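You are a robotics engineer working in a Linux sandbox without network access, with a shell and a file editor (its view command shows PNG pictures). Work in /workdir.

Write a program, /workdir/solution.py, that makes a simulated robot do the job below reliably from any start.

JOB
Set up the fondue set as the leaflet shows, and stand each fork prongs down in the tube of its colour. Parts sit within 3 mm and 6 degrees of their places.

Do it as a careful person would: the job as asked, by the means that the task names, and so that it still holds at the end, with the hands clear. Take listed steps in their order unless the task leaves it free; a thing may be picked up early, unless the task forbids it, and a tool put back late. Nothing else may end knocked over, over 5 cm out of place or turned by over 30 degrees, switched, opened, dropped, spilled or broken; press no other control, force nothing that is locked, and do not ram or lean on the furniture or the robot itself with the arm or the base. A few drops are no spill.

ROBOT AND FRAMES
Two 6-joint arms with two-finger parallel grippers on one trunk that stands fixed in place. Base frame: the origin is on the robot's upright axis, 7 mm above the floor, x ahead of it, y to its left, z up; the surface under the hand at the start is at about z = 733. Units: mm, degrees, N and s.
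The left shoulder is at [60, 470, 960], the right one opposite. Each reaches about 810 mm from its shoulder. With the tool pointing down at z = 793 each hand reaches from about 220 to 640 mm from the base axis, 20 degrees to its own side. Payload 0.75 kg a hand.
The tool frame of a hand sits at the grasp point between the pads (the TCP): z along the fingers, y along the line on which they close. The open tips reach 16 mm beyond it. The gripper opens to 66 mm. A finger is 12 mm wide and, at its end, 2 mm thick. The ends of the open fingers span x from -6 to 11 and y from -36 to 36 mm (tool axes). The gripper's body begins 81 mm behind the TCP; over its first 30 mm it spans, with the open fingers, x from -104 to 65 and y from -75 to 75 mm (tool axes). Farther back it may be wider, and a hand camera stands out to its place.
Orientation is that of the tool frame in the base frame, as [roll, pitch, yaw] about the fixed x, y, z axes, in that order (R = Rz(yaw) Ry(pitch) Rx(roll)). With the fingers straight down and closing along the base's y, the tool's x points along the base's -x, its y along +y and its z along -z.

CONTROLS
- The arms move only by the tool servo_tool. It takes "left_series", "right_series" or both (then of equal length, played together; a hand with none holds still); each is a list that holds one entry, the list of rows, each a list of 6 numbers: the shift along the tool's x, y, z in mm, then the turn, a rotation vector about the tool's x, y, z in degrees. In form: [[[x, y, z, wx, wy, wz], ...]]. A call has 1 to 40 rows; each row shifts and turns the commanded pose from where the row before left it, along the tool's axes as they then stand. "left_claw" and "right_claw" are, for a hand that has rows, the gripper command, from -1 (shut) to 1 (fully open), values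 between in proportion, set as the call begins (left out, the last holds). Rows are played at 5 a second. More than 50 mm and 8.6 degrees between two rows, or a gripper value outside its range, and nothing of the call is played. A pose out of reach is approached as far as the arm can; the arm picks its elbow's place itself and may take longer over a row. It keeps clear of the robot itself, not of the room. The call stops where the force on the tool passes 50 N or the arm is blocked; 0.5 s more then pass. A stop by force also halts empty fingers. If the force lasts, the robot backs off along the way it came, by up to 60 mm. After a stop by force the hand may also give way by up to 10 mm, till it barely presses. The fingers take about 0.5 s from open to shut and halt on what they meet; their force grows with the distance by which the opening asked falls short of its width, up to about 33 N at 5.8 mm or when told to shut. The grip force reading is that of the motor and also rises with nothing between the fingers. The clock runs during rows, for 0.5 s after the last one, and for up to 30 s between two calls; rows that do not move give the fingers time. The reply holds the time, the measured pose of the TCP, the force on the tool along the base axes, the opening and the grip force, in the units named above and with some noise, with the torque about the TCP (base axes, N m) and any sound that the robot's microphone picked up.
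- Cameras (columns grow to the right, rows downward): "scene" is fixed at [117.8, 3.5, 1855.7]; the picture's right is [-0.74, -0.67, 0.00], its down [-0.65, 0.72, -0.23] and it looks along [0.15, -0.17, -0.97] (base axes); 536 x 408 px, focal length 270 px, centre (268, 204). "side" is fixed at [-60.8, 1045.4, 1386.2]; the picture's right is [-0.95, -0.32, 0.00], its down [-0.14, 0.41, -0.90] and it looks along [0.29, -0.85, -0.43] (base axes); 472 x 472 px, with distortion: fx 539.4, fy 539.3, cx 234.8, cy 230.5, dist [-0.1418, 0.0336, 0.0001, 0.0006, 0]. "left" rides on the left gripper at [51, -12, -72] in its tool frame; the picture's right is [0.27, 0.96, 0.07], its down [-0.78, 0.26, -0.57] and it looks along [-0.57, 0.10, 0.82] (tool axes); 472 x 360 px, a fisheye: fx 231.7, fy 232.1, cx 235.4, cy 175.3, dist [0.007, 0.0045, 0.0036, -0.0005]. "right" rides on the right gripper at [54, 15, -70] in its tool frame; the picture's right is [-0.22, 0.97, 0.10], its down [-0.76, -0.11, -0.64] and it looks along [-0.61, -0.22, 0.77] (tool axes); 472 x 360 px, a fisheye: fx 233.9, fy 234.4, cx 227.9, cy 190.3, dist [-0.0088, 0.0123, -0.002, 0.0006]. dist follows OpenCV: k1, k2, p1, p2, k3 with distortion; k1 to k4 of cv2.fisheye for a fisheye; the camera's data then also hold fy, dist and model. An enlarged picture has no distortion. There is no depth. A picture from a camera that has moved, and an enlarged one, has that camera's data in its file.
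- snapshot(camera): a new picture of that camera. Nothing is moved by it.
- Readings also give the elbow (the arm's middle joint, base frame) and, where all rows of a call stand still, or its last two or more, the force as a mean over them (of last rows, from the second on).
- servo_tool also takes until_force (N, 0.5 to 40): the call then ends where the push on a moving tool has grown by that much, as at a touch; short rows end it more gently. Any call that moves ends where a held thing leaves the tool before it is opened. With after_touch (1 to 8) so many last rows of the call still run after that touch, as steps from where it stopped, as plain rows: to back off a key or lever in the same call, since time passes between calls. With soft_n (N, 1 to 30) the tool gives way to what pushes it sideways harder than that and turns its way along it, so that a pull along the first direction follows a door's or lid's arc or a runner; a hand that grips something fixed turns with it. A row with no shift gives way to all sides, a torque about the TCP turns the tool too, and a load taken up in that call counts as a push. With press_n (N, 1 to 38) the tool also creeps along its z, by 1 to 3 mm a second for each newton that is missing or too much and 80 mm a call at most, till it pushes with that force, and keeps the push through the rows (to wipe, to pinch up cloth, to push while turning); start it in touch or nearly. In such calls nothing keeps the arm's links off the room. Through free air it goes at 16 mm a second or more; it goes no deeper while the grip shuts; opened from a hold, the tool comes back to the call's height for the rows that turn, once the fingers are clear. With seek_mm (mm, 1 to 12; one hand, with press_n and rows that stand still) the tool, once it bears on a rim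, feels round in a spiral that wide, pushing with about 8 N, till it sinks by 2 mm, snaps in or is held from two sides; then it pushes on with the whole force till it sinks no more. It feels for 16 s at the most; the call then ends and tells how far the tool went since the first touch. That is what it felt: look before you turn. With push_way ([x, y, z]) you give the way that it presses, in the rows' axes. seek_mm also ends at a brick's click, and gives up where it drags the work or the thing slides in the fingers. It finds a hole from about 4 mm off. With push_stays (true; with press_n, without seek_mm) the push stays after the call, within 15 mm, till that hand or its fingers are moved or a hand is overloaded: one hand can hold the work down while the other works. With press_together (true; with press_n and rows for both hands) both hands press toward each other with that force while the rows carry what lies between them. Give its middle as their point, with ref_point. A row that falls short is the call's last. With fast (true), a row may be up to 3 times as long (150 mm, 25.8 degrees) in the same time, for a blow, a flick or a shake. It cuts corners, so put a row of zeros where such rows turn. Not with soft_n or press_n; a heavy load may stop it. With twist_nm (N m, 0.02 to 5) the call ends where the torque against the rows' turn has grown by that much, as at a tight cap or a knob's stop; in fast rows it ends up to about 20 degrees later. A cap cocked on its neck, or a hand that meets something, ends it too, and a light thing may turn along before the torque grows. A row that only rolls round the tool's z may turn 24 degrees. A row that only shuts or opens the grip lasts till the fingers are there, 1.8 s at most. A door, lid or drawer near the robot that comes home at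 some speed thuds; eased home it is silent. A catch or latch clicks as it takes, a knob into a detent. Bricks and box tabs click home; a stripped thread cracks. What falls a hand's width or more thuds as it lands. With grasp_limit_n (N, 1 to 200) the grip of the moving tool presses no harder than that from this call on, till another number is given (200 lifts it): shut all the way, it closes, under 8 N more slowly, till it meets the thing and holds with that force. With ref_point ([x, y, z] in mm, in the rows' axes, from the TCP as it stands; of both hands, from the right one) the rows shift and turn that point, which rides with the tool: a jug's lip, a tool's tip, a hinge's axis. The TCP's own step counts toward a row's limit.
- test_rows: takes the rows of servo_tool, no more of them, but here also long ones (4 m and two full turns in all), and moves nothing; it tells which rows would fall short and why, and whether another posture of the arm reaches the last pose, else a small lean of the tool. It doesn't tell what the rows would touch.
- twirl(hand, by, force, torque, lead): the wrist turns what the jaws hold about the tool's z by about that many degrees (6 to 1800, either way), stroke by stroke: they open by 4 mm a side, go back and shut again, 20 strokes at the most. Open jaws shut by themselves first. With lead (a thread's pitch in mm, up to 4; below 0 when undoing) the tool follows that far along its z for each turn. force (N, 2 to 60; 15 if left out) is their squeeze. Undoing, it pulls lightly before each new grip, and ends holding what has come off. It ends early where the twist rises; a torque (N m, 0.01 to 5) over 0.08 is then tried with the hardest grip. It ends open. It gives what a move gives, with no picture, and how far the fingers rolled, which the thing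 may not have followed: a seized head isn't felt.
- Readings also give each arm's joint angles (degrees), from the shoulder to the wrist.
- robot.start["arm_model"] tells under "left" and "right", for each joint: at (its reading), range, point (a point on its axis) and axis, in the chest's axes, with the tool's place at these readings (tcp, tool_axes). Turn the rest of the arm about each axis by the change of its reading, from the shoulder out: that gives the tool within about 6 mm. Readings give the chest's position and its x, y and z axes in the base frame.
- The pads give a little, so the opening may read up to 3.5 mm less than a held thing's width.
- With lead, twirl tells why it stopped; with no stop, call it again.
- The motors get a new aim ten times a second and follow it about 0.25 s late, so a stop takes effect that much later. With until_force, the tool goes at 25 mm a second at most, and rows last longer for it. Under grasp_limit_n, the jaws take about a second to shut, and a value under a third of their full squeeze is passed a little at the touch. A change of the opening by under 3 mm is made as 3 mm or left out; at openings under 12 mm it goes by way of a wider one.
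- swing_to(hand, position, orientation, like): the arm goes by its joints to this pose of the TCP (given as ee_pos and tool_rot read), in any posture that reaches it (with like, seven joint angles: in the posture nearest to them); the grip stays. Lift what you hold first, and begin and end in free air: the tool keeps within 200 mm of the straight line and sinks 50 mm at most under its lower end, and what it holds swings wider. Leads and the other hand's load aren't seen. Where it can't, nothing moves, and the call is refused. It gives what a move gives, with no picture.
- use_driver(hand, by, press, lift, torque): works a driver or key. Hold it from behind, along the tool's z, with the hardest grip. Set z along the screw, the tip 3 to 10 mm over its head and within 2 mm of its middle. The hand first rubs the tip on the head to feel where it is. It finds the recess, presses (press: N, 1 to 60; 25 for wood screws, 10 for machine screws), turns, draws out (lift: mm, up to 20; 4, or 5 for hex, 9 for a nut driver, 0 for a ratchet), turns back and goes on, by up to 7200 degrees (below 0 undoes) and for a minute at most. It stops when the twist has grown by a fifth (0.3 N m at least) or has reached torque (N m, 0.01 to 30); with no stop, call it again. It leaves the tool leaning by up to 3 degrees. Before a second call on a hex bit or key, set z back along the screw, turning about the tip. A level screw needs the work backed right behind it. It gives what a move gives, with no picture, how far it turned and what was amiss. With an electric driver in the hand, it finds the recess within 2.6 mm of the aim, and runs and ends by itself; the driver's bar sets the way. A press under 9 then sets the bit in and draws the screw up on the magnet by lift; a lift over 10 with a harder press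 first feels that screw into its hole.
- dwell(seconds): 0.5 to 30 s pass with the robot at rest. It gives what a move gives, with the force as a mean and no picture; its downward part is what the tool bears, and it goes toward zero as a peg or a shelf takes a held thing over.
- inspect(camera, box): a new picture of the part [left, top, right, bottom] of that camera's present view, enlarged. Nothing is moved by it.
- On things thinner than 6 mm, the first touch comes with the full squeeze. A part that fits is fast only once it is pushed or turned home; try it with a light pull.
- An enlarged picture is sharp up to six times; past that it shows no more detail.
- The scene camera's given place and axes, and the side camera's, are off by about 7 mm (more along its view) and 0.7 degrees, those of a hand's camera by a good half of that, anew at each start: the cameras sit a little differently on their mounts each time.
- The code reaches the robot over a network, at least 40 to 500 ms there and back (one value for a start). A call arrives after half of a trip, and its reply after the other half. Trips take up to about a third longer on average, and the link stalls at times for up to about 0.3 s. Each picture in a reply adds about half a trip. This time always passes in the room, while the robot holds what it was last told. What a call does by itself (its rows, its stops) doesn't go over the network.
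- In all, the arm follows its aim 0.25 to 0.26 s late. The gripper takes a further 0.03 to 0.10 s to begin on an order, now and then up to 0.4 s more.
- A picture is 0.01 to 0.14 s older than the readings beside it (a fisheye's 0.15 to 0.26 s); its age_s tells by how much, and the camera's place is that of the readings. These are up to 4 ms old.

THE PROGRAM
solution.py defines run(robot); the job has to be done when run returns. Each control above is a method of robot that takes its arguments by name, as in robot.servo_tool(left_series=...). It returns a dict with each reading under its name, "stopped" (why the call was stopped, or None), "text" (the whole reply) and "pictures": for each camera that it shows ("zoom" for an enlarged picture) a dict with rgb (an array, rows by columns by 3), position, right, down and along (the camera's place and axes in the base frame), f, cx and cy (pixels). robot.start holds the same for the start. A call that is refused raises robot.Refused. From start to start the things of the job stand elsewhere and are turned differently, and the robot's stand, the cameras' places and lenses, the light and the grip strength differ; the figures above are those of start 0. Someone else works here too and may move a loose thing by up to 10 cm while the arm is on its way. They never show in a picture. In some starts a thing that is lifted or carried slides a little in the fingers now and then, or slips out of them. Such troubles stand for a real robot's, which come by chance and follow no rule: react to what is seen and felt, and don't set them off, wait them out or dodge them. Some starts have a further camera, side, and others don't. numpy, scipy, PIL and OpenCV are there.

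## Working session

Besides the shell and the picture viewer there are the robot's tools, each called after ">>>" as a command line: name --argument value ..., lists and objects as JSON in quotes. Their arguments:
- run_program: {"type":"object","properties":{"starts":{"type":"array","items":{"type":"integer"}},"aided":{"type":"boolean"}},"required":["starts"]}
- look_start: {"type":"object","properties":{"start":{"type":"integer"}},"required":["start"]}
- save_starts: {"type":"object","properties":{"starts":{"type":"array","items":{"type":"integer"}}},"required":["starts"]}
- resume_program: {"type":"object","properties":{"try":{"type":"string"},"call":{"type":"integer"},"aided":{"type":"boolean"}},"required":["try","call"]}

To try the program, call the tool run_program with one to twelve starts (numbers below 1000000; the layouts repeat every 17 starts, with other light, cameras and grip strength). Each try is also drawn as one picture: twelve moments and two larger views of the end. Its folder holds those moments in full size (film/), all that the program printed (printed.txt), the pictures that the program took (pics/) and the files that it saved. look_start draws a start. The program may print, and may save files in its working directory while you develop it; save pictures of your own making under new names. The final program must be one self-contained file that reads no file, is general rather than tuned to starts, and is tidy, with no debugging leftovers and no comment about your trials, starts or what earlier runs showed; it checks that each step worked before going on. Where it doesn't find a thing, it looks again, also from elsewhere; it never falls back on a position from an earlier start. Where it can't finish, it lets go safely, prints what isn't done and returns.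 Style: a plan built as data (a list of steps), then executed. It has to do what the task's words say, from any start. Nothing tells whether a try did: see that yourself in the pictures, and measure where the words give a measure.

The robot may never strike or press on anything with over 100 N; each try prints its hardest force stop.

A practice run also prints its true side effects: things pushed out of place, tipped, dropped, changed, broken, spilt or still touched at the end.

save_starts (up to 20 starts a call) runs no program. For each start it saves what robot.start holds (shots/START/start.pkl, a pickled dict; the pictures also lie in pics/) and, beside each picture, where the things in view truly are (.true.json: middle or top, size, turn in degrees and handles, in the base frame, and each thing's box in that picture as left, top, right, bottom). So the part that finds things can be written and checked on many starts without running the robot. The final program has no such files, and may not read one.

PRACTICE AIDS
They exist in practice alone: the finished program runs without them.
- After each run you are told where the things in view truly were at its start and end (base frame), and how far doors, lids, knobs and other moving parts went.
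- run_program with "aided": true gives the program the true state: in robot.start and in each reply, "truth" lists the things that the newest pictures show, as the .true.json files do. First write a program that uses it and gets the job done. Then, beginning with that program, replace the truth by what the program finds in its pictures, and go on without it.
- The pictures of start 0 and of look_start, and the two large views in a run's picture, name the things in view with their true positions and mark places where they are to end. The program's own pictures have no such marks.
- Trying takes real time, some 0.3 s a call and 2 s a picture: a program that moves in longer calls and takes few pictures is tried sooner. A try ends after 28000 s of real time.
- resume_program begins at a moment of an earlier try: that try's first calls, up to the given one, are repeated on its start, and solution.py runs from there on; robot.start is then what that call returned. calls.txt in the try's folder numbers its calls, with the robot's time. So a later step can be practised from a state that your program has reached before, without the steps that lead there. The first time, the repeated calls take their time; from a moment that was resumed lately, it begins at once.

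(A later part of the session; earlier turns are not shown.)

```bash
cd /workdir && cat src/j_work.py | head -290
```

```text
# ---------------------------------------------------------------------------
# Skills: calibrating, finding, picking, placing and recovering
# ---------------------------------------------------------------------------

# Where a part is offered in turn until it goes in: along and across the hand, in units of the step's play.
OFFERS = ((0, 0), (0, 0), (1, 0), (-1, 0), (0, 1), (0, -1), (2, 0), (-2, 0), (0, 2), (0, -2), (3, 0), (-3, 0))
# The parts of the table at which a hand's camera looks for a thing that doesn't show from above.
LOOKOUTS = ((420, -200), (420, 150), (400, -480), (400, 400), (620, -300), (620, 100))


@dataclass(eq=False)
class Step:
    """One part and its place on the slab."""
    text: str
    parts: list             # any loose one of these serves
    place: np.ndarray
    depth: float            # how far the part sinks into, or over, what takes it
    stage: int = 0          # the steps of one stage may come in any order
    guides: tuple = ()      # the steps whose parts take this one
    after: tuple = ()       # other steps that have to be done first
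    play: float = 1.0       # by how many millimetres an offer is moved after one that failed
    allowed: tuple = (3.0, 6.0)     # how far off, and how far turned, it may seem; more if its place holds it captive
    part: Thing = None      # the part that is in the place
    riders: tuple = ()      # the steps whose parts are resting on it
    tries: int = 0
    done: bool = False

    def error(self):
        """How far the part is from its place, as a share of what is allowed."""
        off, kind = inverse(self.place) @ self.part.local, self.part.kind
        yaw = wrap(yaw_of(off), kind.period) if kind.period and not kind.slender else 0.0
        aside = max(norm(apply(off - HERE, share * kind.shape.middle * [1, 1, 0])[:2]) for share in (0, 1))
        distance = math.hypot(aside, max(off[2, 3], 0.3 * -off[2, 3]))
        return max(distance / self.allowed[0], math.hypot(tilt_of(off), yaw) / self.allowed[1])

    def passes(self):
        """Whether the part is well within its limits; with each try, less is asked."""
        return self.error() < 0.6 + 0.05 * self.tries


class Worker:
    def __init__(self, robot):
        self.robot, self.world = robot, World(robot)
        self.planner = Planner(self.world)
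        self.shunned = []       # the grasps that were tried since a step last went well
        self.slides_left = 4

    # Getting about

    @staticmethod
    def parking(arm):
        return flat(230, 680 * arm.sign, 1080, 50 * arm.sign) @ turn(1, 180)

    def go(self, arm, tool):
        if not arm.friction.plausible:
            arm.regain()
        path, arm.ceiling = self.planner.route(arm, tool), -np.inf
        arm.follow(path)

    def travel(self, arm, tool):
        """Takes a hand to a pose; the other one gets out of the way unless it holds something."""
        other = self.world.other_arm(arm)
        if not other.held:
            self.park(other)
        self.go(arm, tool)
        arm.ceiling = tool[2, 3]

    def park(self, *arms):
        """Parks these hands, the highest first."""
        for arm in sorted(arms, key=lambda arm: -arm.hand.pose[2, 3]):
            if not arm.parked:
                self.go(arm, self.parking(arm))
                arm.parked = True

    def swing_away(self, arm):
        """Parks a hand that is high above the table, from any posture."""
        arm.swing(self.parking(arm))
        arm.parked = True

    def go_to_see(self, arm, points, distances, seen_from=(), apart=None, along=np.zeros(3)):
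        views = self.planner.viewpoints(arm, points, distances, seen_from, apart, along)
        if len(views):
            self.travel(arm, views[0])
        return len(views) > 0

    # Finding things

    def prepare(self):
        """Finds the things and calibrates the arms; returns the tube of each colour."""
        world = self.world
        for arm in world.arms:
            self.swing_away(arm)
        world.survey()
        self.locate([world.slab])
        for arm in world.arms:
            self.calibrate(arm)
        shot = self.look_over()
        self.locate([world.slab])
        self.planner.mark_ground()
        return world.tube_colours(shot)

    def calibrate(self, arm):
        """Learns how the camera sits from the fingers, and the errors of the joints from views of the slab."""
        world, seen_from, fingers, misses, mounted = self.world, [], [], 0, False
        while len(seen_from) < 3 + misses:
            points = apply(world.slab.pose, SLAB.points)
            if not self.go_to_see(arm, points[::20], (170, 230, 300), seen_from, world.slab):
                break
            if not mounted:
                fingers += self.look_at_fingers(arm)
                mounted = self.find_mount(arm, fingers)
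            seen_from.append(arm.joints)
            shot = world.shots(arm, points, 1)[0]
            fit = world.measure(shot, world.slab, news=False)
            if mounted and fit.score > SEEN + max(0.06 - 0.03 * misses, 0):
                world.absorb(shot, world.slab, fit)
            elif (misses := misses + 1) > 3 or not world.still_there(world.slab):
                raise Trouble(f"the {arm.side} camera doesn't show the {'slab' if mounted else 'fingers'}")

    def look_at_fingers(self, arm):
        """Shots of the fingers at three openings, each with its sighting."""
        views = []
        for opening in (30, 42, 54):
            arm.grip(opening, 5)
            ends = [(x, y * (opening / 2 + 10), z) for x, z in ((-8, 0), (10, FINGER_TIP + 12)) for y in (-1, 1)]
            shot = self.world.shots(arm, apply(arm.hand.pose, ends), 1)[0]
            views.append((shot, Sighting(shot.image, seen_fingers(arm.opening))))
        arm.grip(WIDEST)
        return views

    def find_mount(self, arm, views):
        """Seeks the fingers at many distances from their camera; tells whether one pose fits clearly best."""
        world, (shots, sightings), rivals = self.world, zip(*views), []
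        expected, doubt = inverse(arm.camera.local), world.belief.doubt(arm.hand, arm.camera)
        layer = loose((4, 4, 1, 0.4, 0.4, 0.4), arm.camera.local)
        for depth, first in zip(np.linspace(-21, 21, 29), itertools.cycle(sightings)):
            start = first.fit(shift(z=depth) @ expected, layer, 2).at
            fits = [sighting.settle(start, expected, doubt, 3.5) for sighting in sightings]
            typical = np.argmin([sum(gap(fit.at, other.at)[0] for other in fits) for fit in fits])
            rivals.append((sum(fit.score for fit in fits), shots[typical], fits[typical]))
        best, shot, fit = max(rivals, key=lambda rival: rival[0])
        second = max((score for score, _, other in rivals if gap(other.at, fit.at)[0] > 4), default=0)
        if best < max((SEEN + 0.1) * len(views), second + 0.25):
            return False
        world.absorb(shot, arm.hand, fit)
        return True

    def locate(self, parts):
        """One of these that is loose and whose place is known. If there is none, the hands' cameras search,
        first where one was lost."""
        world, parts = self.world, [part for part in parts if not part.seated]
        for x, y in (*(part.missed[0][:2] for part in parts if part.missed), *LOOKOUTS):
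            if any(part.located for part in parts):
                break
            arm = max(world.arms, key=lambda arm: arm.sign * y)
            area = apply(world.table.pose, [(x + dx, y + dy, 0) for dx in (-60, 60) for dy in (-60, 60)])
            if self.go_to_see(arm, area, (260, 330)):
                world.search(world.top_shot_by(arm), parts)
        found = [part for part in parts if part.located]
        if not found:
            raise Trouble(f"the {parts[0].name} is nowhere to be seen")
        return min(found, key=lambda part: len(part.missed) // 2)

    @staticmethod
    def near(thing, point, reach=110):
        points = apply(thing.pose, thing.kind.points)
        return points[np.linalg.norm(points - point, axis=1) < reach]

    # Picking

    def look_at_loose(self, arm, thing, tool):
        """Measures a thing that is about to be gripped; if it doesn't show, it may lie higher, lower or askew."""
        world = self.world
        holders = [(world.block, world.nudge(world.block))] if thing.parent is world.block else []
        askew = loose((3, 3, 8, 6, 6, 0), upright_at(thing.pose, thing.shape.middle))
        for jolt in (world.nudge(thing), world.nudge(thing) + askew):
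            if world.look(arm, self.near(thing, tool[:3, 3]), holders + [(thing, jolt)])[thing].good:
                return
        thing.missed.append(thing.middle)
        raise Trouble(f"the {thing.name} isn't where it was")

    def seize(self, thing, move):
        """Brings the fingers round a thing and shuts them."""
        arm, grasp = move.arm, move.grasp

        def tool():
            return thing.pose @ move.spin @ grasp.at

        arm.claw = grasp.opening
        self.travel(arm, shift(z=HOVER) @ tool())
        self.look_at_loose(arm, thing, tool())
        arm.hover(tool(), TIPS, 13, 1.5)
        self.look_at_loose(arm, thing, tool())
        arm.hover(tool(), TIPS, 4, 1.2)
        if arm.sink(tool(), TIPS) > 3.2:
            raise Trouble(f"the fingers don't get down to the {thing.name}")
        arm.grip(0)
        if arm.empty or not -4.5 < arm.opening - grasp.width < 3:
            arm.grip(grasp.opening)
            thing.missed.append(thing.middle)
            raise Trouble(f"the fingers didn't close on the {thing.name}")

    def draw_in_slab(self):
        """Slides the slab nearer if it has been pushed out of the arms' reach."""
        world, slab = self.world, self.locate([self.world.slab])
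        while self.slides_left and (move := self.planner.slab_move()):
            self.slides_left -= 1
            self.seize(slab, move)
            arm, start = move.arm, move.arm.hand.pose
            with contextlib.suppress(Trouble):
                arm.straight(move.spot @ inverse(slab.pose) @ start, 3)
                arm.relax()
            arm.grip(move.grasp.opening)
            slab.put(world.table, shift(*arm.offset(start, TIPS)[:2]) @ slab.local, loose((5, 5, 0.2, 0.1, 0.1, 6)))
            self.recover()
            self.look_over()
            self.locate([slab])

    def pick(self, thing, move):
        """Lifts a thing. A thin one that tips over in the fingers is laid back before it falls."""
        arm = move.arm
        self.seize(thing, move)
        self.take(arm, thing, move)
        start, lying, (*corners, top) = arm.hand.pose, thing.pose, self.planner.hoist(arm)
        arm.straight(top, 0.3 * arm.pace, corners)
        self.look_in_hand(arm)
        if thing.kind.thin and tilt_of(inverse(lying) @ thing.pose) > 13:
            arm.straight(shift(z=5) @ start, 6, corners[::-1])
            arm.sink(start, TIPS)
            self.leave(arm, lying)
            raise Trouble(f"the {thing.name} tips over in the fingers")

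    def drag(self, thing, move):
        """Raises one side of a thing that lies flat, and drags it to where that side is propped up."""
        arm = move.arm
        self.seize(thing, move)
        self.take(arm, thing, move)
        arm.load(thing.kind.mass / 2)
        *corners, end = np.array([thing.pose, *move.track]) @ self.planner.raised(thing.kind, move.grasp)
        arm.straight(end, 7, corners)
        with contextlib.suppress(Trouble):
            arm.sink(move.spot @ move.grasp.at, TIPS, 2)
        self.leave(arm, move.spot)

    def take(self, arm, thing, move):
        """From now on the thing rides in the hand. The pads have centred it, and may have turned a thin wall."""
        local, spin = inverse(arm.hand.pose) @ thing.pose @ move.spin, adjoint(inverse(move.spin))
        doubt = spin @ self.world.belief.doubt(thing, arm.hand) @ spin.T
        doubt += loose((0.4, 0.6, 0.4, 1, 0.5, 1 if move.grasp.width > 6 else 3.5), move.grasp.at @ shift(z=10))
        local[1, 3] -= (local @ move.grasp.at)[1, 3]
        arm.held, arm.source = thing, (thing.parent, thing.pose)
        thing.put(arm.hand, local, doubt)
        thing.seated, thing.missed = False, []
        arm.load(thing.kind.mass)

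    @staticmethod
    def slide(arm):
        """The covariance of a slide in the fingers. A fork's swing can be told only if its prongs are in view."""
        thing = arm.held
        turns = (7 if thing.kind.thin else 3, 5, 1.5)
        if thing.kind.slender:
            turns = (1, 5 if arm.faces(thing.local[None, :3, 3])[0] else 0.7, 1)
        return loose((3, 0.4, 3, *turns), inverse(thing.local) @ shift(z=10))

    def look_in_hand(self, arm):
        thing, slide = arm.held, self.slide(arm)
        sinking = loose((0, 0, 12, 0, 0, 0), upright_at(thing.pose, thing.shape.middle))
        for reach, jolt in ((110, slide), (155, 6 * slide), (155, 3 * slide + sinking)):
            if self.world.look(arm, self.near(thing, arm.hand.pose[:3, 3], reach), [(thing, jolt)])[thing].good:
                return
        raise Trouble(f"the {thing.name} doesn't sit in the hand as it should")

    # Placing

    def set_down(self, arm, places, costs=0.0):
        """Sets the held thing down at the best of these places on the table."""
        thing, place = arm.held, self.planner.place_for(arm, places, 35, costs)
        self.travel(arm, shift(z=35) @ place @ inverse(thing.local))
        fit = self.world.look(arm, self.near(thing, arm.hand.pose[:3, 3], 190), [(thing, self.slide(arm))])[thing]
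        tool = self.planner.place_for(arm, place[None], 35) @ inverse(thing.local)
        if fit.good:
            arm.hover(tool, TIPS, 8, 3)
        if arm.sink(tool, TIPS, -1) > 15 and fit.good:
            raise Trouble(f"the {thing.name} doesn't get down to the table")
        self.leave(arm, place)

    def leave(self, arm, place):
        """Lets go of a thing that has been set down, and measures how it has settled."""
```

```bash
cd /workdir && cat src/j_work.py | sed -n 291,530p
```

```text
        thing = arm.held
        self.let_go(arm, place, self.world.table)
        self.world.look(arm, self.near(thing, arm.hand.pose[:3, 3], 190), [(thing, self.world.nudge(thing))])

    def target_of(self, step):
        """The step's place, shifted toward the parts that take it."""
        shifts = [(guide.part.local - guide.place)[:2, 3] for guide in step.guides]
        return self.world.slab.pose @ shift(*np.mean([(0, 0), *shifts], 0)) @ step.place

    def look_at_place(self, arm, step, height):
        """Measures the held part, and then its foot against what takes it, with every camera that is near."""
        world, thing, slide = self.world, arm.held, self.slide(arm)
        takers, found = [world.slab] + [guide.part for guide in step.guides], set()
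        if thing.kind.slender:
            self.look_in_hand(arm)
        reach, around, slide = (50, 30, 0.3 * slide) if thing.kind.slender else (190, 80, slide)
        lookers = [looker for looker in (world.other_arm(arm), arm) if not looker.parked]
        for looker in lookers:
            points = np.vstack([self.near(thing, thing.pose[:3, 3] + max(step.depth - height, 0) * UP, reach),
                                self.near(world.slab, apply(self.target_of(step), step.depth * UP), around)])
            things = [(taker, None if taker in found else world.nudge(taker, 2, 1)) for taker in takers]
            fits = world.look(looker, points, things + [(thing, slide)])
            found |= {seen for seen, fit in fits.items() if fit.good}
        if found.isdisjoint(takers) and not fits[world.slab].hidden:
            raise Trouble("the slab isn't where it was")
        if thing not in found:
            self.look_in_hand(arm)

    def post_spotter(self, arm, place):
        """Brings the other hand to where its camera will see the foot of the held part at this place."""
        world, spotter, outline = self.world, self.world.other_arm(arm), arm.held.kind.points
        points = apply(place, outline[outline[:, 2] < 65])
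        with contextlib.suppress(NoWay):
            if self.go_to_see(spotter, points[some(len(points), 40)], (200, 260, 320), apart=arm.held,
                              along=arm.hand.pose[:3, 1]):
                world.look(spotter, self.near(world.slab, place[:3, 3], 200), [(world.slab, None)], 1)

    @staticmethod
    def entered(thing, target, depth):
        """Whether a part is down in what takes it, and neither caught on its rim nor beside it."""
        rises = apply(thing.pose - target, thing.kind.sole)[:, 2]
        return rises.max() < np.clip(0.7 * depth, 4.5, 10) and norm(apply(thing.pose - target, depth * UP)[:2]) < 7

    def insert(self, arm, step):
        """Brings the held part down into its place and lets go."""
        thing, rise, target = arm.held, step.depth + 25, self.target_of(step)
        spin = inverse(target) @ self.planner.place_for(arm, target @ thing.kind.turns, rise)

        def aim(along=0, across=0):
            tool = self.target_of(step) @ spin @ inverse(thing.local)
            aside = step.play * (across * tool[:3, 1] + along * np.cross(tool[:3, 1], UP))
            return shift(*aside[:2]) @ tool, thing.local[:3, 3]

        self.travel(arm, shift(z=rise) @ aim()[0])
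        self.post_spotter(arm, shift(z=step.depth + 5) @ target @ spin)
        self.look_at_place(arm, step, rise)
        for offer in OFFERS:
            self.planner.place_for(arm, (self.target_of(step) @ spin)[None], rise)
            arm.hover(*aim(), step.depth + 7, 1.5)
            self.look_at_place(arm, step, step.depth + 7)
            arm.hover(*aim(*offer), step.depth + 2.5, 0.7)
            height = arm.sink(*aim(*offer), 0.15 * step.depth if thing.kind.level else 0.8)
            if height < 15:
                self.look_at_place(arm, step, height)
                if self.entered(thing, self.target_of(step) @ spin, step.depth):
                    break
        else:
            raise Trouble(f"the {thing.name} doesn't go into its place")
        if thing.kind.level:
            self.centre(arm, step, aim)
        self.let_go(arm, self.target_of(step) @ spin, self.world.slab)

    def centre(self, arm, step, aim):
        """Eases the held part, which is down in its place, to the middle of it. A heavy one is slid there."""
        kind = arm.held.kind
        for lift, tolerance in zip((2, 3.5, 4.5), min(step.allowed[0] / 3, 3) * np.array([1.0, 1.3, 1.6])):
            if kind.mass > 0.15:
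                arm.load(0.4 * kind.mass)
                arm.ease(*aim(), 0.7 * tolerance)
            else:
                arm.hover(*aim(), lift, 0.7 * tolerance, 5, free=False)
            arm.sink(*aim(), 0.4)
            self.look_at_place(arm, step, 0)
            if norm(arm.offset(*aim())[:2]) < tolerance:
                break

    def let_go(self, arm, target, onto):
        """Opens the fingers and lifts the hand clear."""
        thing = arm.held
        arm.load(0.0)
        turned = turn(2, yaw_of(thing.pose @ inverse(target))) @ target
        place = pose([*thing.pose[:2, 3], target[2, 3]], turned[:3, :3])
        arm.held, doubt = None, 0.3 + 0.12 * tilt_of(place) * thing.kind.thin
        thing.put(onto, inverse(onto.pose) @ place, loose((0, 0, doubt, doubt, doubt, 0), upright_at(place, (0, 0, 0))))
        thing.loosen(self.world.nudge(thing, 1, 1.5))
        arm.grip(min(arm.opening + RELEASE, WIDEST))
        top = apply(place, thing.kind.points)[:, 2].max()
        arm.straight(shift(z=max(HOVER, top + 20 - apply(arm.hand.pose, TIPS)[2])) @ arm.hand.pose, 10)

    def look_at_seated(self, arm, thing, step):
        """Measures a part that was put in its place, from other sides if a camera misses it.
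        A thin part under it may have rocked, and is measured too."""
        world, seen_from = self.world, []
        if thing.kind.slender:
            thing.loosen(loose((1, 1, 0.5, 3, 3, 10), shift(z=25)))
        settling = loose((3, 3, 3, 3, 3, 3 if thing.kind.period else 0))
        under = [(guide.part, world.nudge(guide.part, 2, 1)) for guide in step.guides if guide.part.kind.thin]
        while True:
            points = self.near(thing, thing.middle)
            fits = [world.look(looker, points, [(world.slab, None), *under, (thing, settling)])[thing]
                    for looker in (world.other_arm(arm), arm) if not looker.parked]
            disputed = any(fit.score < SEEN / 2 and not fit.hidden for fit in fits) and not seen_from
            if any(fit.good for fit in fits) and not disputed:
                self.bed(thing, step.place)
                return
            seen_from.append(arm.joints)
            if len(seen_from) > 2 or not self.go_to_see(arm, points[::5], (110, 160), seen_from, thing):
                thing.lose()
                raise Trouble(f"the {thing.name} didn't stay in its place")

    def bed(self, thing, place):
        """A part that seems to be about as low as its place, or lower, rests on what takes it."""
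        if thing.local[2, 3] - place[2, 3] < 1.2:
            at = shift(z=place[2, 3] - thing.local[2, 3]) @ thing.local
            self.world.belief.absorb(thing, self.world.slab, at, np.diag([0, 0, 10, 0, 0, 0]))

    def recheck(self, step):
        """Whether a part that seemed to be out of its place passes when it is seen from near by."""
        thing = step.part
        arm = min(self.world.arms, key=lambda arm: gap(arm.shoulder, thing.pose)[0])
        thing.loosen(self.world.nudge(thing, 1, 1.5))
        if self.go_to_see(arm, self.near(thing, thing.middle)[::5], (110, 160), apart=thing):
            self.look_at_seated(arm, thing, step)
        return step.passes()

    def straighten(self, step):
        """Turns a part in its place, together with the parts that rest on it."""
        world, move = self.world, self.planner.slide_for(step.part, self.target_of(step))
        if not move:
            raise Trouble(f"there is no way to grip the {step.part.name}")
        arm = move.arm
        self.seize(step.part, move)
        arm.hover(self.target_of(step) @ move.grasp.at, TIPS, 0, 0.6, 4, free=False)
        arm.relax()
        arm.grip(move.grasp.opening)
        change, parts = step.place @ inverse(step.part.local), [each.part for each in (step, *step.riders)]
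        for part in parts:
            part.put(world.slab, change @ part.local, world.nudge(part, 1, 2))
        self.back_off(arm)
        shown = [(world.slab, None)] + [(part, world.nudge(part, 2, 4)) for part in parts if part.kind.has_handle]
        world.look(arm, self.near(step.part, step.part.middle), shown)

    def install(self, step):
        """Carries out one step, by way of the table if no single grasp serves."""
        self.draw_in_slab()
        if step.part and self.recheck(step):
            return
        if step.riders:
            self.straighten(step)
            return
        thing = step.part or self.locate(step.parts)
        for _ in range(4):
            self.park(*self.world.arms)
            move = self.planner.move_for(thing, self.target_of(step), step.depth + 25, self.shunned)
            self.shunned.append(move.grasp)
            if move.spot is None:
                self.pick(thing, move)
                self.insert(move.arm, step)
                self.look_at_seated(move.arm, thing, step)
                thing.seated, step.part, self.shunned = True, thing, []
                for other in step.parts:    # it may have been in their way
                    del other.missed[1:]
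                return
            if move.track:
                self.drag(thing, move)
            else:
                self.pick(thing, move)
                self.set_down(move.arm, move.spot @ thing.kind.turns)
            self.shunned.pop()
        raise Trouble(f"the {thing.name} doesn't come within reach of its place")

    # Recovering

    def look_over(self):
        self.park(*self.world.arms)
        return self.world.survey()

    @staticmethod
    def back_off(arm):
        """Lifts a hand to the height from which it came down, and notes if it has lost its load."""
        if arm.held and arm.empty:
            arm.load(0.0)
            arm.held.lose()
            arm.held = None
        if not arm.held and not arm.claw:
            arm.grip(arm.opening + RELEASE)
        rise, arm.ceiling = arm.ceiling - arm.hand.pose[2, 3], -np.inf
        if rise > 5:
            arm.straight(shift(z=rise) @ arm.hand.pose, 10)

    def put_back(self, arm):
        """Sets the held thing down where it was taken, or on free table near there."""
        thing, (support, source) = arm.held, arm.source
        places, costs = self.planner.free_places(thing)
        costs += np.linalg.norm(carried(places, thing.shape.middle[None])[:, 0] - apply(source, thing.shape.middle),
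                                axis=1) / 150
        if support is self.world.table:
            places, costs = np.concatenate([places, [source]]), np.append(costs, 0)
        turns = thing.kind.turns
        self.set_down(arm, (places[:, None] @ turns).reshape(-1, 4, 4), np.repeat(costs, len(turns)))

    def recover(self):
        """After a trouble: both hands empty and parked."""
        arms = sorted((arm for arm in self.world.arms if not arm.parked), key=lambda arm: bool(arm.held))
        for arm in arms:
            self.back_off(arm)
        for arm in arms:
            if arm.held:
                self.put_back(arm)
            self.park(arm)

    def retreat(self):
        """The last resort: a hand lowers what it holds until it bears on something, lets go, rises and swings away."""
        for arm in self.world.arms:
            start, table = arm.hand.pose, self.world.table.pose[2, 3]
            if arm.held:
                thing = arm.held
                with contextlib.suppress(Trouble):
                    arm.sink(shift(z=table - apply(thing.pose, thing.kind.points)[:, 2].min()) @ start, TIPS)
                arm.load(0.0)
                arm.held = None
                thing.put(self.world.table, inverse(self.world.table.pose) @ thing.pose, loose((5, 5, 5, 5, 5, 5)))
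                arm.grip(arm.opening + RELEASE)
            if not arm.parked:
                with contextlib.suppress(Trouble):
                    for rise in np.arange(40, table + 320 - start[2, 3], 40):
                        arm.straight(shift(z=rise) @ start)
                self.swing_away(arm)
```

>>> run_program --starts '[164,165,166,167,168,169,170,171,172,173]'

```text
start 164: the program ran to its end; ended at 1696 s after 1056 calls; force stops 0; side effects: none; picture: runs/070_start164/film.png
truly, at the start (base frame, mm): slate slab middle [603.0, -80.0, 782.0], turned -89.0 degrees; burner cup middle [427.0, -173.0, 749.0], turned 102.0 degrees; fuel paste tin middle [283.0, -184.0, 752.0], turned -94.0 degrees; burner cover middle [373.0, -43.0, 746.0], turned -12.0 degrees; stove leg middle [371.0, -355.0, 788.0], turned -54.0 degrees; stove leg middle [389.0, -393.0, 788.0], turned 44.0 degrees; stove leg middle [408.0, -430.0, 788.0], turned 103.0 degrees; iron ring middle [548.0, 250.0, 753.0], turned -65.0 degrees; small caquelon middle [583.0, -382.0, 772.0], turned 50.0 degrees; long fork middle [366.0, 249.0, 744.0], turned -98.0 degrees; long fork middle [268.0, 284.0, 744.0], turned 96.0 degrees; long fork middle [309.0, 263.0, 744.0], turned -81.0 degrees; long fork middle [422.0, 274.0, 744.0], turned 93.0 degrees; wooden rest middle [551.0, 252.0, 744.0], turned -85.0 degrees; leg block middle [389.0, -393.0, 751.0], turned -64.0 degrees
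truly, at the end (base frame, mm): slate slab middle [603.0, -80.0, 782.0], turned -89.0 degrees; burner cup middle [577.0, -28.0, 766.0], turned -105.0 degrees; fuel paste tin middle [603.0, -35.0, 773.0], turned 5.0 degrees; burner cover middle [577.0, -43.0, 785.0], turned -74.0 degrees; stove leg middle [668.0, -35.0, 800.0], turned 57.0 degrees; stove leg middle [569.0, 21.0, 800.0], turned 124.0 degrees; stove leg middle [570.0, -93.0, 800.0], turned -169.0 degrees; iron ring middle [602.0, -36.0, 838.0], turned -89.0 degrees; small caquelon middle [602.0, 4.0, 874.0], turned -89.0 degrees; long fork middle [676.0, -193.0, 858.0], turned 164.0 degrees; long fork middle [541.0, -190.0, 858.0], turned 137.0 degrees; long fork middle [630.0, -194.0, 858.0], turned -104.0 degrees; long fork middle [582.0, -199.0, 858.0], turned -90.0 degrees
Trouble: the left arm was stopped (stopped in row 10 (left hand): the held thing left the tool; the commanded pose is now the measured one).
Trouble: the blue fork isn't where it was.
The fondue set is set up.

start 165: the program ran to its end; ended at 1608 s after 974 calls; force stops 0; side effects: none; picture: runs/070_start165/film.png
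truly, at the start (base frame, mm): slate slab middle [593.0, -117.0, 782.0], turned -89.0 degrees; burner cup middle [368.0, -137.0, 749.0], turned 144.0 degrees; fuel paste tin middle [352.0, -282.0, 752.0], turned 106.0 degrees; burner cover middle [357.0, 0.0, 746.0], turned -82.0 degrees; stove leg middle [389.0, -476.0, 788.0], turned -102.0 degrees; stove leg middle [363.0, -509.0, 788.0], turned -85.0 degrees; stove leg middle [336.0, -542.0, 788.0], turned -9.0 degrees; iron ring middle [547.0, 158.0, 753.0], turned 125.0 degrees; small caquelon middle [565.0, -406.0, 772.0], turned -179.0 degrees; long fork middle [360.0, 208.0, 744.0], turned -94.0 degrees; long fork middle [407.0, 202.0, 744.0], turned -89.0 degrees; long fork middle [325.0, 198.0, 744.0], turned -89.0 degrees; long fork middle [445.0, 208.0, 744.0], turned -93.0 degrees; leg block middle [363.0, -509.0, 751.0], turned -128.0 degrees; wooden rest middle [547.0, 160.0, 744.0], turned -78.0 degrees
truly, at the end (base frame, mm): slate slab middle [593.0, -117.0, 782.0], turned -89.0 degrees; burner cup middle [566.0, -66.0, 766.0], turned -104.0 degrees; fuel paste tin middle [592.0, -73.0, 773.0], turned -152.0 degrees; burner cover middle [566.0, -80.0, 785.0], turned -73.0 degrees; stove leg middle [560.0, -130.0, 800.0], turned -2.0 degrees; stove leg middle [558.0, -16.0, 800.0], turned 179.0 degrees; stove leg middle [658.0, -71.0, 800.0], turned -81.0 degrees; iron ring middle [592.0, -72.0, 838.0], turned 152.0 degrees; small caquelon middle [592.0, -33.0, 874.0], turned -88.0 degrees; long fork middle [663.0, -232.0, 858.0], turned -114.0 degrees; long fork middle [527.0, -226.0, 858.0], turned 130.0 degrees; long fork middle [614.0, -233.0, 858.0], turned -104.0 degrees; long fork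 middle [577.0, -227.0, 858.0], turned 136.0 degrees; leg block middle [362.0, -509.0, 751.0], turned -128.0 degrees
Trouble: the fuel tin isn't where it was.
The fondue set is set up.

start 166: the program ran to its end; ended at 1658 s after 1033 calls; force stops 0; side effects: none; picture: runs/070_start166/film.png
truly, at the start (base frame, mm): slate slab middle [582.0, -120.0, 777.0], turned -106.0 degrees; burner cup middle [412.0, -115.0, 745.0], turned 169.0 degrees; fuel paste tin middle [368.0, -243.0, 748.0], turned -42.0 degrees; burner cover middle [393.0, 47.0, 741.0], turned -18.0 degrees; stove leg middle [395.0, -330.0, 783.0], turned 54.0 degrees; stove leg middle [396.0, -372.0, 783.0], turned -57.0 degrees; stove leg middle [397.0, -414.0, 783.0], turned -91.0 degrees; iron ring middle [646.0, 162.0, 748.0], turned -82.0 degrees; small caquelon middle [557.0, -469.0, 767.0], turned 16.0 degrees; long fork middle [406.0, 301.0, 740.0], turned -105.0 degrees; long fork middle [529.0, 265.0, 740.0], turned 86.0 degrees; long fork middle [473.0, 239.0, 740.0], turned 77.0 degrees; long fork middle [362.0, 266.0, 740.0], turned -94.0 degrees; wooden rest middle [644.0, 161.0, 740.0], turned -93.0 degrees; leg block middle [396.0, -372.0, 746.0], turned -89.0 degrees
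truly, at the end (base frame, mm): slate slab middle [582.0, -120.0, 777.0], turned -106.0 degrees; burner cup middle [571.0, -63.0, 762.0], turned -122.0 degrees; fuel paste tin middle [593.0, -78.0, 769.0], turned 34.0 degrees; burner cover middle [566.0, -79.0, 780.0], turned -90.0 degrees; stove leg middle [658.0, -95.0, 795.0], turned 118.0 degrees; stove leg middle [547.0, -123.0, 795.0], turned -1.0 degrees; iron ring middle [595.0, -77.0, 833.0], turned -106.0 degrees; small caquelon middle [606.0, -38.0, 869.0], turned -106.0 degrees; long fork middle [608.0, -246.0, 853.0], turned -89.0 degrees; long fork middle [491.0, -207.0, 853.0], turned 135.0 degrees; long fork middle [576.0, -235.0, 853.0], turned -103.0 degrees; long fork middle [534.0, -221.0, 853.0], turned -88.0 degrees
The fondue set is set up.

start 167: the program ran to its end; ended at 2191 s after 1110 calls; force stops 0; side effects: none; picture: runs/070_start167/film.png
truly, at the start (base frame, mm): slate slab middle [538.0, -55.0, 783.0], turned -168.0 degrees; burner cup middle [604.0, -226.0, 751.0], turned 100.0 degrees; fuel paste tin middle [336.0, -102.0, 754.0], turned 27.0 degrees; burner cover middle [277.0, 15.0, 747.0], turned 6.0 degrees; stove leg middle [353.0, -265.0, 789.0], turned -135.0 degrees; stove leg middle [345.0, -307.0, 789.0], turned -33.0 degrees; stove leg middle [337.0, -348.0, 789.0], turned 62.0 degrees; iron ring middle [502.0, 176.0, 754.0], turned -84.0 degrees; small caquelon middle [610.0, -434.0, 773.0], turned 125.0 degrees; long fork middle [301.0, 237.0, 746.0], turned -102.0 degrees; long fork middle [392.0, 216.0, 746.0], turned -85.0 degrees; long fork middle [338.0, 117.0, 746.0], turned -95.0 degrees; long fork middle [216.0, 209.0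, 746.0], turned -93.0 degrees; wooden rest middle [498.0, 179.0, 746.0], turned -92.0 degrees; leg block middle [345.0, -307.0, 752.0], turned -100.0 degrees
truly, at the end (base frame, mm): slate slab middle [536.0, -56.0, 783.0], turned -168.0 degrees; burner cup middle [582.0, -20.0, 768.0], turned 176.0 degrees; fuel paste tin middle [580.0, -47.0, 775.0], turned 54.0 degrees; burner cover middle [568.0, -22.0, 786.0], turned -154.0 degrees; stove leg middle [518.0, -26.0, 801.0], turned 173.0 degrees; stove leg middle [594.0, -111.0, 801.0], turned -104.0 degrees; stove leg middle [629.0, -3.0, 801.0], turned -6.0 degrees; iron ring middle [581.0, -46.0, 839.0], turned -168.0 degrees; small caquelon middle [620.0, -39.0, 875.0], turned -169.0 degrees; long fork middle [443.0, -145.0, 859.0], turned -60.0 degrees; long fork middle [412.0, -19.0, 859.0], turned 70.0 degrees; long fork middle [435.0, -98.0, 859.0], turned -61.0 degrees; long fork middle [422.0, -61.0, 859.0], turned 180.0 degrees
Trouble: the left arm was stopped (stopped in row 10 (left hand): the held thing left the tool; the commanded pose is now the measured one).
Trouble: the fingers don't get down to the iron ring.
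Trouble: the fingers don't get down to the iron ring.
Trouble: the fingers don't get down to the iron ring.
Trouble: the fingers don't get down to the iron ring.
The fondue set is set up.

start 168: the program ran to its end; ended at 1631 s after 1057 calls; force stops 0; side effects: none; picture: runs/070_start168/film.png
truly, at the start (base frame, mm): slate slab middle [555.0, -43.0, 776.0], turned -91.0 degrees; burner cup middle [342.0, 144.0, 743.0], turned 178.0 degrees; fuel paste tin middle [376.0, -203.0, 746.0], turned 168.0 degrees; burner cover middle [417.0, -18.0, 740.0], turned 172.0 degrees; stove leg middle [405.0, -338.0, 782.0], turned 23.0 degrees; stove leg middle [407.0, -380.0, 782.0], turned 87.0 degrees; stove leg middle [409.0, -422.0, 782.0], turned 108.0 degrees; iron ring middle [570.0, 290.0, 747.0], turned 135.0 degrees; small caquelon middle [603.0, -341.0, 766.0], turned -116.0 degrees; long fork middle [278.0, 357.0, 739.0], turned 98.0 degrees; long fork middle [429.0, 370.0, 739.0], turned 89.0 degrees; long fork middle [390.0, 303.0, 739.0], turned 100.0 degrees; long fork middle [359.0, 326.0, 739.0], turned 99.0 degrees; wooden rest middle [572.0, 286.0, 738.0], turned -46.0 degrees
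truly, at the end (base frame, mm): slate slab middle [555.0, -43.0, 776.0], turned -91.0 degrees; burner cup middle [530.0, 10.0, 760.0], turned -108.0 degrees; fuel paste tin middle [557.0, 2.0, 767.0], turned -130.0 degrees; burner cover middle [530.0, -5.0, 779.0], turned -75.0 degrees; stove leg middle [622.0, 1.0, 794.0], turned 108.0 degrees; stove leg middle [523.0, 59.0, 794.0], turned -169.0 degrees; stove leg middle [521.0, -55.0, 794.0], turned 89.0 degrees; iron ring middle [555.0, 1.0, 832.0], turned 150.0 degrees; small caquelon middle [556.0, 40.0, 868.0], turned -91.0 degrees; long fork middle [619.0, -162.0, 852.0], turned -105.0 degrees; long fork middle [483.0, -151.0, 852.0], turned 147.0 degrees; long fork middle [580.0, -156.0, 852.0], turned 149.0 degrees; long fork middle [533.0, -161.0, 852.0], turned -76.0 degrees
Trouble: the caquelon isn't where it was.
The fondue set is set up.

start 169: the program ran to its end; ended at 1679 s after 1018 calls; force stops 0; side effects: none; picture: runs/070_start169/film.png
truly, at the start (base frame, mm): slate slab middle [549.0, -128.0, 781.0], turned -108.0 degrees; burner cup middle [362.0, -114.0, 749.0], turned -102.0 degrees; fuel paste tin middle [321.0, -301.0, 752.0], turned -157.0 degrees; burner cover middle [378.0, 32.0, 745.0], turned 105.0 degrees; stove leg middle [336.0, -377.0, 787.0], turned -7.0 degrees; stove leg middle [332.0, -419.0, 787.0], turned 129.0 degrees; stove leg middle [327.0, -461.0, 787.0], turned -21.0 degrees; iron ring middle [617.0, 174.0, 752.0], turned 95.0 degrees; small caquelon middle [554.0, -388.0, 771.0], turned -28.0 degrees; long fork middle [319.0, 203.0, 744.0], turned 83.0 degrees; long fork middle [350.0, 212.0, 744.0], turned -95.0 degrees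; long fork middle [419.0, 212.0, 744.0], turned -85.0 degrees; long fork middle [471.0, 154.0, 744.0], turned 84.0 degrees; leg block middle [332.0, -419.0, 750.0], turned -96.0 degrees
truly, at the end (base frame, mm): slate slab middle [549.0, -128.0, 781.0], turned -108.0 degrees; burner cup middle [540.0, -70.0, 766.0], turned -123.0 degrees; fuel paste tin middle [562.0, -85.0, 773.0], turned -84.0 degrees; burner cover middle [536.0, -84.0, 784.0], turned -93.0 degrees; stove leg middle [513.0, -129.0, 799.0], turned -108.0 degrees; stove leg middle [549.0, -20.0, 799.0], turned 42.0 degrees; stove leg middle [626.0, -105.0, 799.0], turned -168.0 degrees; iron ring middle [563.0, -84.0, 837.0], turned 132.0 degrees; small caquelon middle [575.0, -48.0, 873.0], turned -108.0 degrees; long fork middle [582.0, -254.0, 857.0], turned -91.0 degrees; long fork middle [456.0, -217.0, 857.0], turned 144.0 degrees; long fork middle [540.0, -241.0, 857.0], turned -92.0 degrees; long fork middle [488.0, -226.0, 857.0], turned 153.0 degrees; leg block middle [332.0, -420.0, 750.0], turned -96.0 degrees
The fondue set is set up.

start 170: the program ran to its end; ended at 1320 s after 875 calls; force stops 0; side effects: none; picture: runs/070_start170/film.png
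truly, at the start (base frame, mm): slate slab middle [468.0, -141.0, 777.0], turned 60.0 degrees; burner cup middle [236.0, -132.0, 744.0], turned -96.0 degrees; fuel paste tin middle [240.0, -341.0, 747.0], turned -70.0 degrees; burner cover middle [274.0, 34.0, 741.0], turned 176.0 degrees; stove leg middle [264.0, -453.0, 783.0], turned -74.0 degrees; stove leg middle [243.0, -489.0, 783.0], turned 43.0 degrees; stove leg middle [221.0, -526.0, 783.0], turned 84.0 degrees; iron ring middle [460.0, 202.0, 748.0], turned 83.0 degrees; small caquelon middle [485.0, -463.0, 767.0], turned -136.0 degrees; long fork middle [279.0, 237.0, 739.0], turned -88.0 degrees; long fork middle [228.0, 217.0, 739.0], turned -88.0 degrees; long fork middle [347.0, 163.0, 739.0], turned -92.0 degrees; long fork middle [312.0, 220.0, 739.0], turned -95.0 degrees; wooden rest middle [464.0, 201.0, 739.0], turned -112.0 degrees
truly, at the end (base frame, mm): slate slab middle [468.0, -141.0, 777.0], turned 60.0 degrees; burner cup middle [465.0, -199.0, 761.0], turned 45.0 degrees; fuel paste tin middle [446.0, -180.0, 768.0], turned -175.0 degrees; burner cover middle [473.0, -186.0, 780.0], turned 75.0 degrees; stove leg middle [445.0, -246.0, 795.0], turned -176.0 degrees; stove leg middle [389.0, -147.0, 795.0], turned -168.0 degrees; iron ring middle [445.0, -179.0, 833.0], turned -60.0 degrees; small caquelon middle [425.0, -212.0, 869.0], turned 59.0 degrees; long fork middle [470.0, -7.0, 853.0], turned 178.0 degrees; long fork middle [583.0, -75.0, 853.0], turned 165.0 degrees; long fork middle [511.0, -35.0, 853.0], turned 164.0 degrees; long fork middle [549.0, -54.0, 853.0], turned 102.0 degrees; leg block middle [242.0, -489.0, 746.0], turned -121.0 degrees
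Trouble: the caquelon isn't where it was.
The fondue set is set up.

start 171: the program ran to its end; ended at 1690 s after 1088 calls; force stops 0; side effects: none; picture: runs/070_start171/film.png
truly, at the start (base frame, mm): slate slab middle [549.0, -80.0, 782.0], turned -78.0 degrees; burner cup middle [376.0, -150.0, 749.0], turned 120.0 degrees; fuel paste tin middle [356.0, -282.0, 752.0], turned 31.0 degrees; burner cover middle [338.0, -12.0, 746.0], turned -145.0 degrees; stove leg middle [388.0, -404.0, 788.0], turned 178.0 degrees; stove leg middle [376.0, -445.0, 788.0], turned -36.0 degrees; stove leg middle [364.0, -485.0, 788.0], turned 86.0 degrees; iron ring middle [573.0, 199.0, 753.0], turned 104.0 degrees; small caquelon middle [590.0, -385.0, 772.0], turned -138.0 degrees; long fork middle [286.0, 196.0, 744.0], turned 98.0 degrees; long fork middle [441.0, 258.0, 744.0], turned -76.0 degrees; long fork middle [324.0, 271.0, 744.0], turned -81.0 degrees; long fork middle [373.0, 223.0, 744.0], turned 89.0 degrees; leg block middle [376.0, -445.0, 751.0], turned -106.0 degrees; wooden rest middle [576.0, 196.0, 744.0], turned -86.0 degrees
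truly, at the end (base frame, mm): slate slab middle [549.0, -80.0, 782.0], turned -78.0 degrees; burner cup middle [512.0, -36.0, 766.0], turned -93.0 degrees; fuel paste tin middle [539.0, -37.0, 773.0], turned -135.0 degrees; burner cover middle [515.0, -49.0, 785.0], turned -63.0 degrees; stove leg middle [519.0, -99.0, 800.0], turned 146.0 degrees; stove leg middle [495.0, 13.0, 800.0], turned -67.0 degrees; stove leg middle [604.0, -22.0, 800.0], turned 69.0 degrees; iron ring middle [539.0, -37.0, 838.0], turned 42.0 degrees; small caquelon middle [531.0, 2.0, 874.0], turned -77.0 degrees; long fork middle [637.0, -171.0, 858.0], turned 179.0 degrees; long fork middle [507.0, -198.0, 858.0], turned -77.0 degrees; long fork middle [598.0, -185.0, 858.0], turned -91.0 degrees; long fork middle [555.0, -199.0, 858.0], turned -76.0 degrees; leg block middle [376.0, -444.0, 751.0], turned -106.0 degrees
Trouble: the left arm was stopped (stopped in row 10 (left hand): the held thing left the tool; the commanded pose is now the measured one).
Trouble: the left arm was stopped (stopped in row 13 (left hand): the held thing left the tool; the commanded pose is now the measured one).
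Trouble: the green fork isn't where it was.
The fondue set is set up.

start 172: the program ran to its end; ended at 2364 s after 1561 calls; force stops 0; side effects: none; picture: runs/070_start172/film.png
truly, at the start (base frame, mm): slate slab middle [560.0, -86.0, 777.0], turned -77.0 degrees; burner cup middle [345.0, -143.0, 744.0], turned -177.0 degrees; fuel paste tin middle [405.0, -233.0, 747.0], turned -73.0 degrees; burner cover middle [353.0, 48.0, 741.0], turned -29.0 degrees; stove leg middle [435.0, -406.0, 783.0], turned -150.0 degrees; stove leg middle [425.0, -447.0, 783.0], turned -45.0 degrees; stove leg middle [415.0, -487.0, 783.0], turned 27.0 degrees; iron ring middle [544.0, 169.0, 748.0], turned -54.0 degrees; small caquelon middle [642.0, -370.0, 767.0], turned -102.0 degrees; long fork middle [326.0, 221.0, 739.0], turned 84.0 degrees; long fork middle [281.0, 134.0, 739.0], turned 90.0 degrees; long fork middle [374.0, 223.0, 739.0], turned 96.0 degrees; long fork middle [441.0, 231.0, 739.0], turned 79.0 degrees; wooden rest middle [541.0, 173.0, 739.0], turned -89.0 degrees; leg block middle [425.0, -447.0, 746.0], turned -104.0 degrees
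truly, at the end (base frame, mm): slate slab middle [562.0, -80.0, 777.0], turned -79.0 degrees; burner cup middle [527.0, -32.0, 761.0], turned -101.0 degrees; fuel paste tin middle [552.0, -37.0, 768.0], turned -11.0 degrees; burner cover middle [502.0, -59.0, 770.0], turned -78.0 degrees; stove leg middle [532.0, -98.0, 795.0], turned 172.0 degrees; stove leg middle [510.0, 14.0, 795.0], turned -49.0 degrees; stove leg middle [618.0, -23.0, 795.0], turned 21.0 degrees; iron ring middle [554.0, -35.0, 833.0], turned -79.0 degrees; small caquelon middle [547.0, 3.0, 869.0], turned -79.0 degrees; long fork middle [652.0, -175.0, 853.0], turned -106.0 degrees; long fork middle [512.0, -204.0, 852.0], turned -79.0 degrees; long fork middle [609.0, -186.0, 853.0], turned -92.0 degrees; long fork middle [566.0, -193.0, 853.0], turned -77.0 degrees
Trouble: the right arm was stopped (stopped in row 17 (right hand): the held thing left the tool; the commanded pose is now the measured one).
Trouble: the burner cover can't be put down the way it is held.
The fondue set is set up.

start 173: the program ran to its end; ended at 1924 s after 1031 calls; force stops 0; side effects: none; picture: runs/070_start173/film.png
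truly, at the start (base frame, mm): slate slab middle [547.0, -91.0, 776.0], turned 177.0 degrees; burner cup middle [296.0, -63.0, 743.0], turned 179.0 degrees; fuel paste tin middle [285.0, -183.0, 746.0], turned -112.0 degrees; burner cover middle [326.0, 72.0, 740.0], turned 14.0 degrees; stove leg middle [269.0, -297.0, 782.0], turned 29.0 degrees; stove leg middle [276.0, -338.0, 782.0], turned 55.0 degrees; stove leg middle [283.0, -379.0, 782.0], turned -73.0 degrees; iron ring middle [542.0, 241.0, 747.0], turned -71.0 degrees; small caquelon middle [504.0, -301.0, 766.0], turned -160.0 degrees; long fork middle [246.0, 277.0, 738.0], turned -93.0 degrees; long fork middle [316.0, 297.0, 738.0], turned 88.0 degrees; long fork middle [403.0, 296.0, 738.0], turned 83.0 degrees; long fork middle [349.0, 297.0, 738.0], turned -95.0 degrees; leg block middle [276.0, -338.0, 745.0], turned -81.0 degrees; wooden rest middle [538.0, 238.0, 738.0], turned -92.0 degrees
truly, at the end (base frame, mm): slate slab middle [547.0, -91.0, 776.0], turned 177.0 degrees; burner cup middle [601.0, -69.0, 760.0], turned 159.0 degrees; fuel paste tin middle [591.0, -94.0, 767.0], turned 34.0 degrees; burner cover middle [585.0, -67.0, 779.0], turned -168.0 degrees; stove leg middle [651.0, -64.0, 794.0], turned 138.0 degrees; stove leg middle [537.0, -58.0, 794.0], turned -153.0 degrees; stove leg middle [588.0, -159.0, 794.0], turned 17.0 degrees; iron ring middle [592.0, -94.0, 832.0], turned 177.0 degrees; small caquelon middle [632.0, -97.0, 868.0], turned 176.0 degrees; long fork middle [436.0, -153.0, 852.0], turned -59.0 degrees; long fork middle [443.0, -20.0, 852.0], turned 69.0 degrees; long fork middle [430.0, -110.0, 852.0], turned 160.0 degrees; long fork middle [431.0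, -62.0, 852.0], turned 176.0 degrees
The fondue set is set up.
```

```bash
cd /workdir && cp solution.py solution_v070.py && ls runs/070_start172 && ls runs/070_start172/film && cat runs/070_start172/printed.txt && grep -n -i -E "left the tool|thud" runs/070_start172/calls.txt | cut -c1-200; head -3 runs/070_start172/calls.txt | cut -c1-300; ls runs/070_start172/pics | wc -l
```

```text
calls.txt
film
film.png
pics
printed.txt
solution.py
00_0s.png
01_90s.png
02_191s.png
03_363s.png
04_641s.png
05_849s.png
06_1046s.png
07_1297s.png
08_1647s.png
09_1913s.png
10_2197s.png
11_2364s.png
Trouble: the right arm was stopped (stopped in row 17 (right hand): the held thing left the tool; the commanded pose is now the measured one).
Trouble: the burner cover can't be put down the way it is held.
The fondue set is set up.
1 2.6 s swing_to
2 5.5 s swing_to
3 5.6 s snapshot
1274
```

View /workdir/runs/070_start172/film.png

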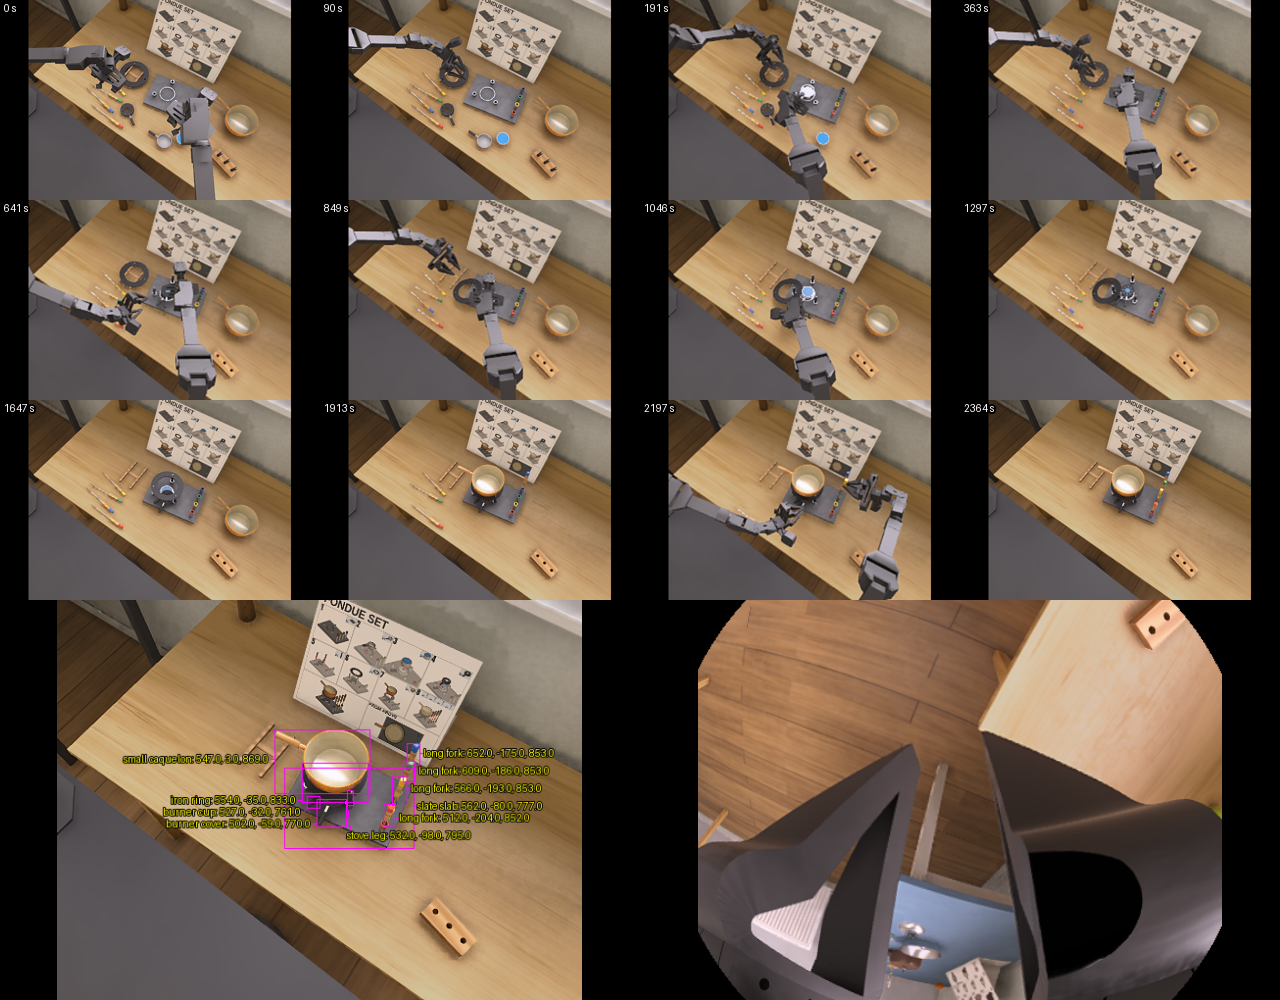

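```bash
cd /workdir && grep -n snapshot runs/070_start172/calls.txt | awk '{printf "%s@%s ",$1,$2}'; echo; ls runs/070_start172/pics | grep scene.png | sort -n | tr '\n' ' '; cat montage.py; cat show.sh
```

```text
3:3@5.6 46:46@90.5 76:76@135.8 148:148@236.2 209:209@323.4 267:267@405.3 316:316@493.4 368:368@572.9 422:422@654.6 488:488@765.0 733:733@1070.1 768:768@1133.5 784:784@1163.4 880:880@1297.5 976:976@1433.7 1099:1099@1647.1 1158:1158@1737.2 1269:1269@1913.0 1377:1377@2084.2 1484:1484@2255.2 1552:1552@2361.9 
000_scene.png 004_scene.png 056_scene.png 092_scene.png 172_scene.png 238_scene.png 300_scene.png 352_scene.png 406_scene.png 462_scene.png 530_scene.png 781_scene.png 817_scene.png 833_scene.png 931_scene.png 1028_scene.png 1153_scene.png 1213_scene.png 1325_scene.png 1434_scene.png 1542_scene.png 1610_scene.png import sys, cv2, numpy as np
def montage(files, out, cols=3, w=536):
    ims=[]
    for f in files:
        im=cv2.imread(f) if isinstance(f,str) else f
        s=w/im.shape[1]
        im=cv2.resize(im,None,fx=s,fy=s,interpolation=cv2.INTER_CUBIC if s>1 else cv2.INTER_AREA)
        if isinstance(f,str): cv2.putText(im,'/'.join(f.split('/')[-3:]).replace('/pics','')[-34:],(3,14),0,0.45,(0,255,255),1)
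        ims.append(im)
    h=max(i.shape[0] for i in ims)
    rows=(len(ims)+cols-1)//cols
    M=np.zeros((rows*h,cols*w,3),np.uint8)
    for k,i in enumerate(ims):
        r,c=divmod(k,cols); M[r*h:r*h+i.shape[0],c*w:c*w+i.shape[1]]=i[:,:w]
    cv2.imwrite(out,M)
if __name__=='__main__':
    montage(sys.argv[4:], sys.argv[1], int(sys.argv[2]), int(sys.argv[3]))
#!/bin/bash
# show.sh RUN START FROM TO [exclude-regex] [width]
awk -v a=$3 -v b=$4 '{n=substr($2,2)+0; if(n>=a&&n<=b)print}' runs/$1_start$2/log.txt | grep -v -E "${5:-creep|hover}" | sed -E 's/^ *[0-9]+ //; s/ +/ /g; s/\[ /[/g; s/ \]/]/g; s/belief-true/b-t/; s/score //' | cut -c1-${6:-130}
```

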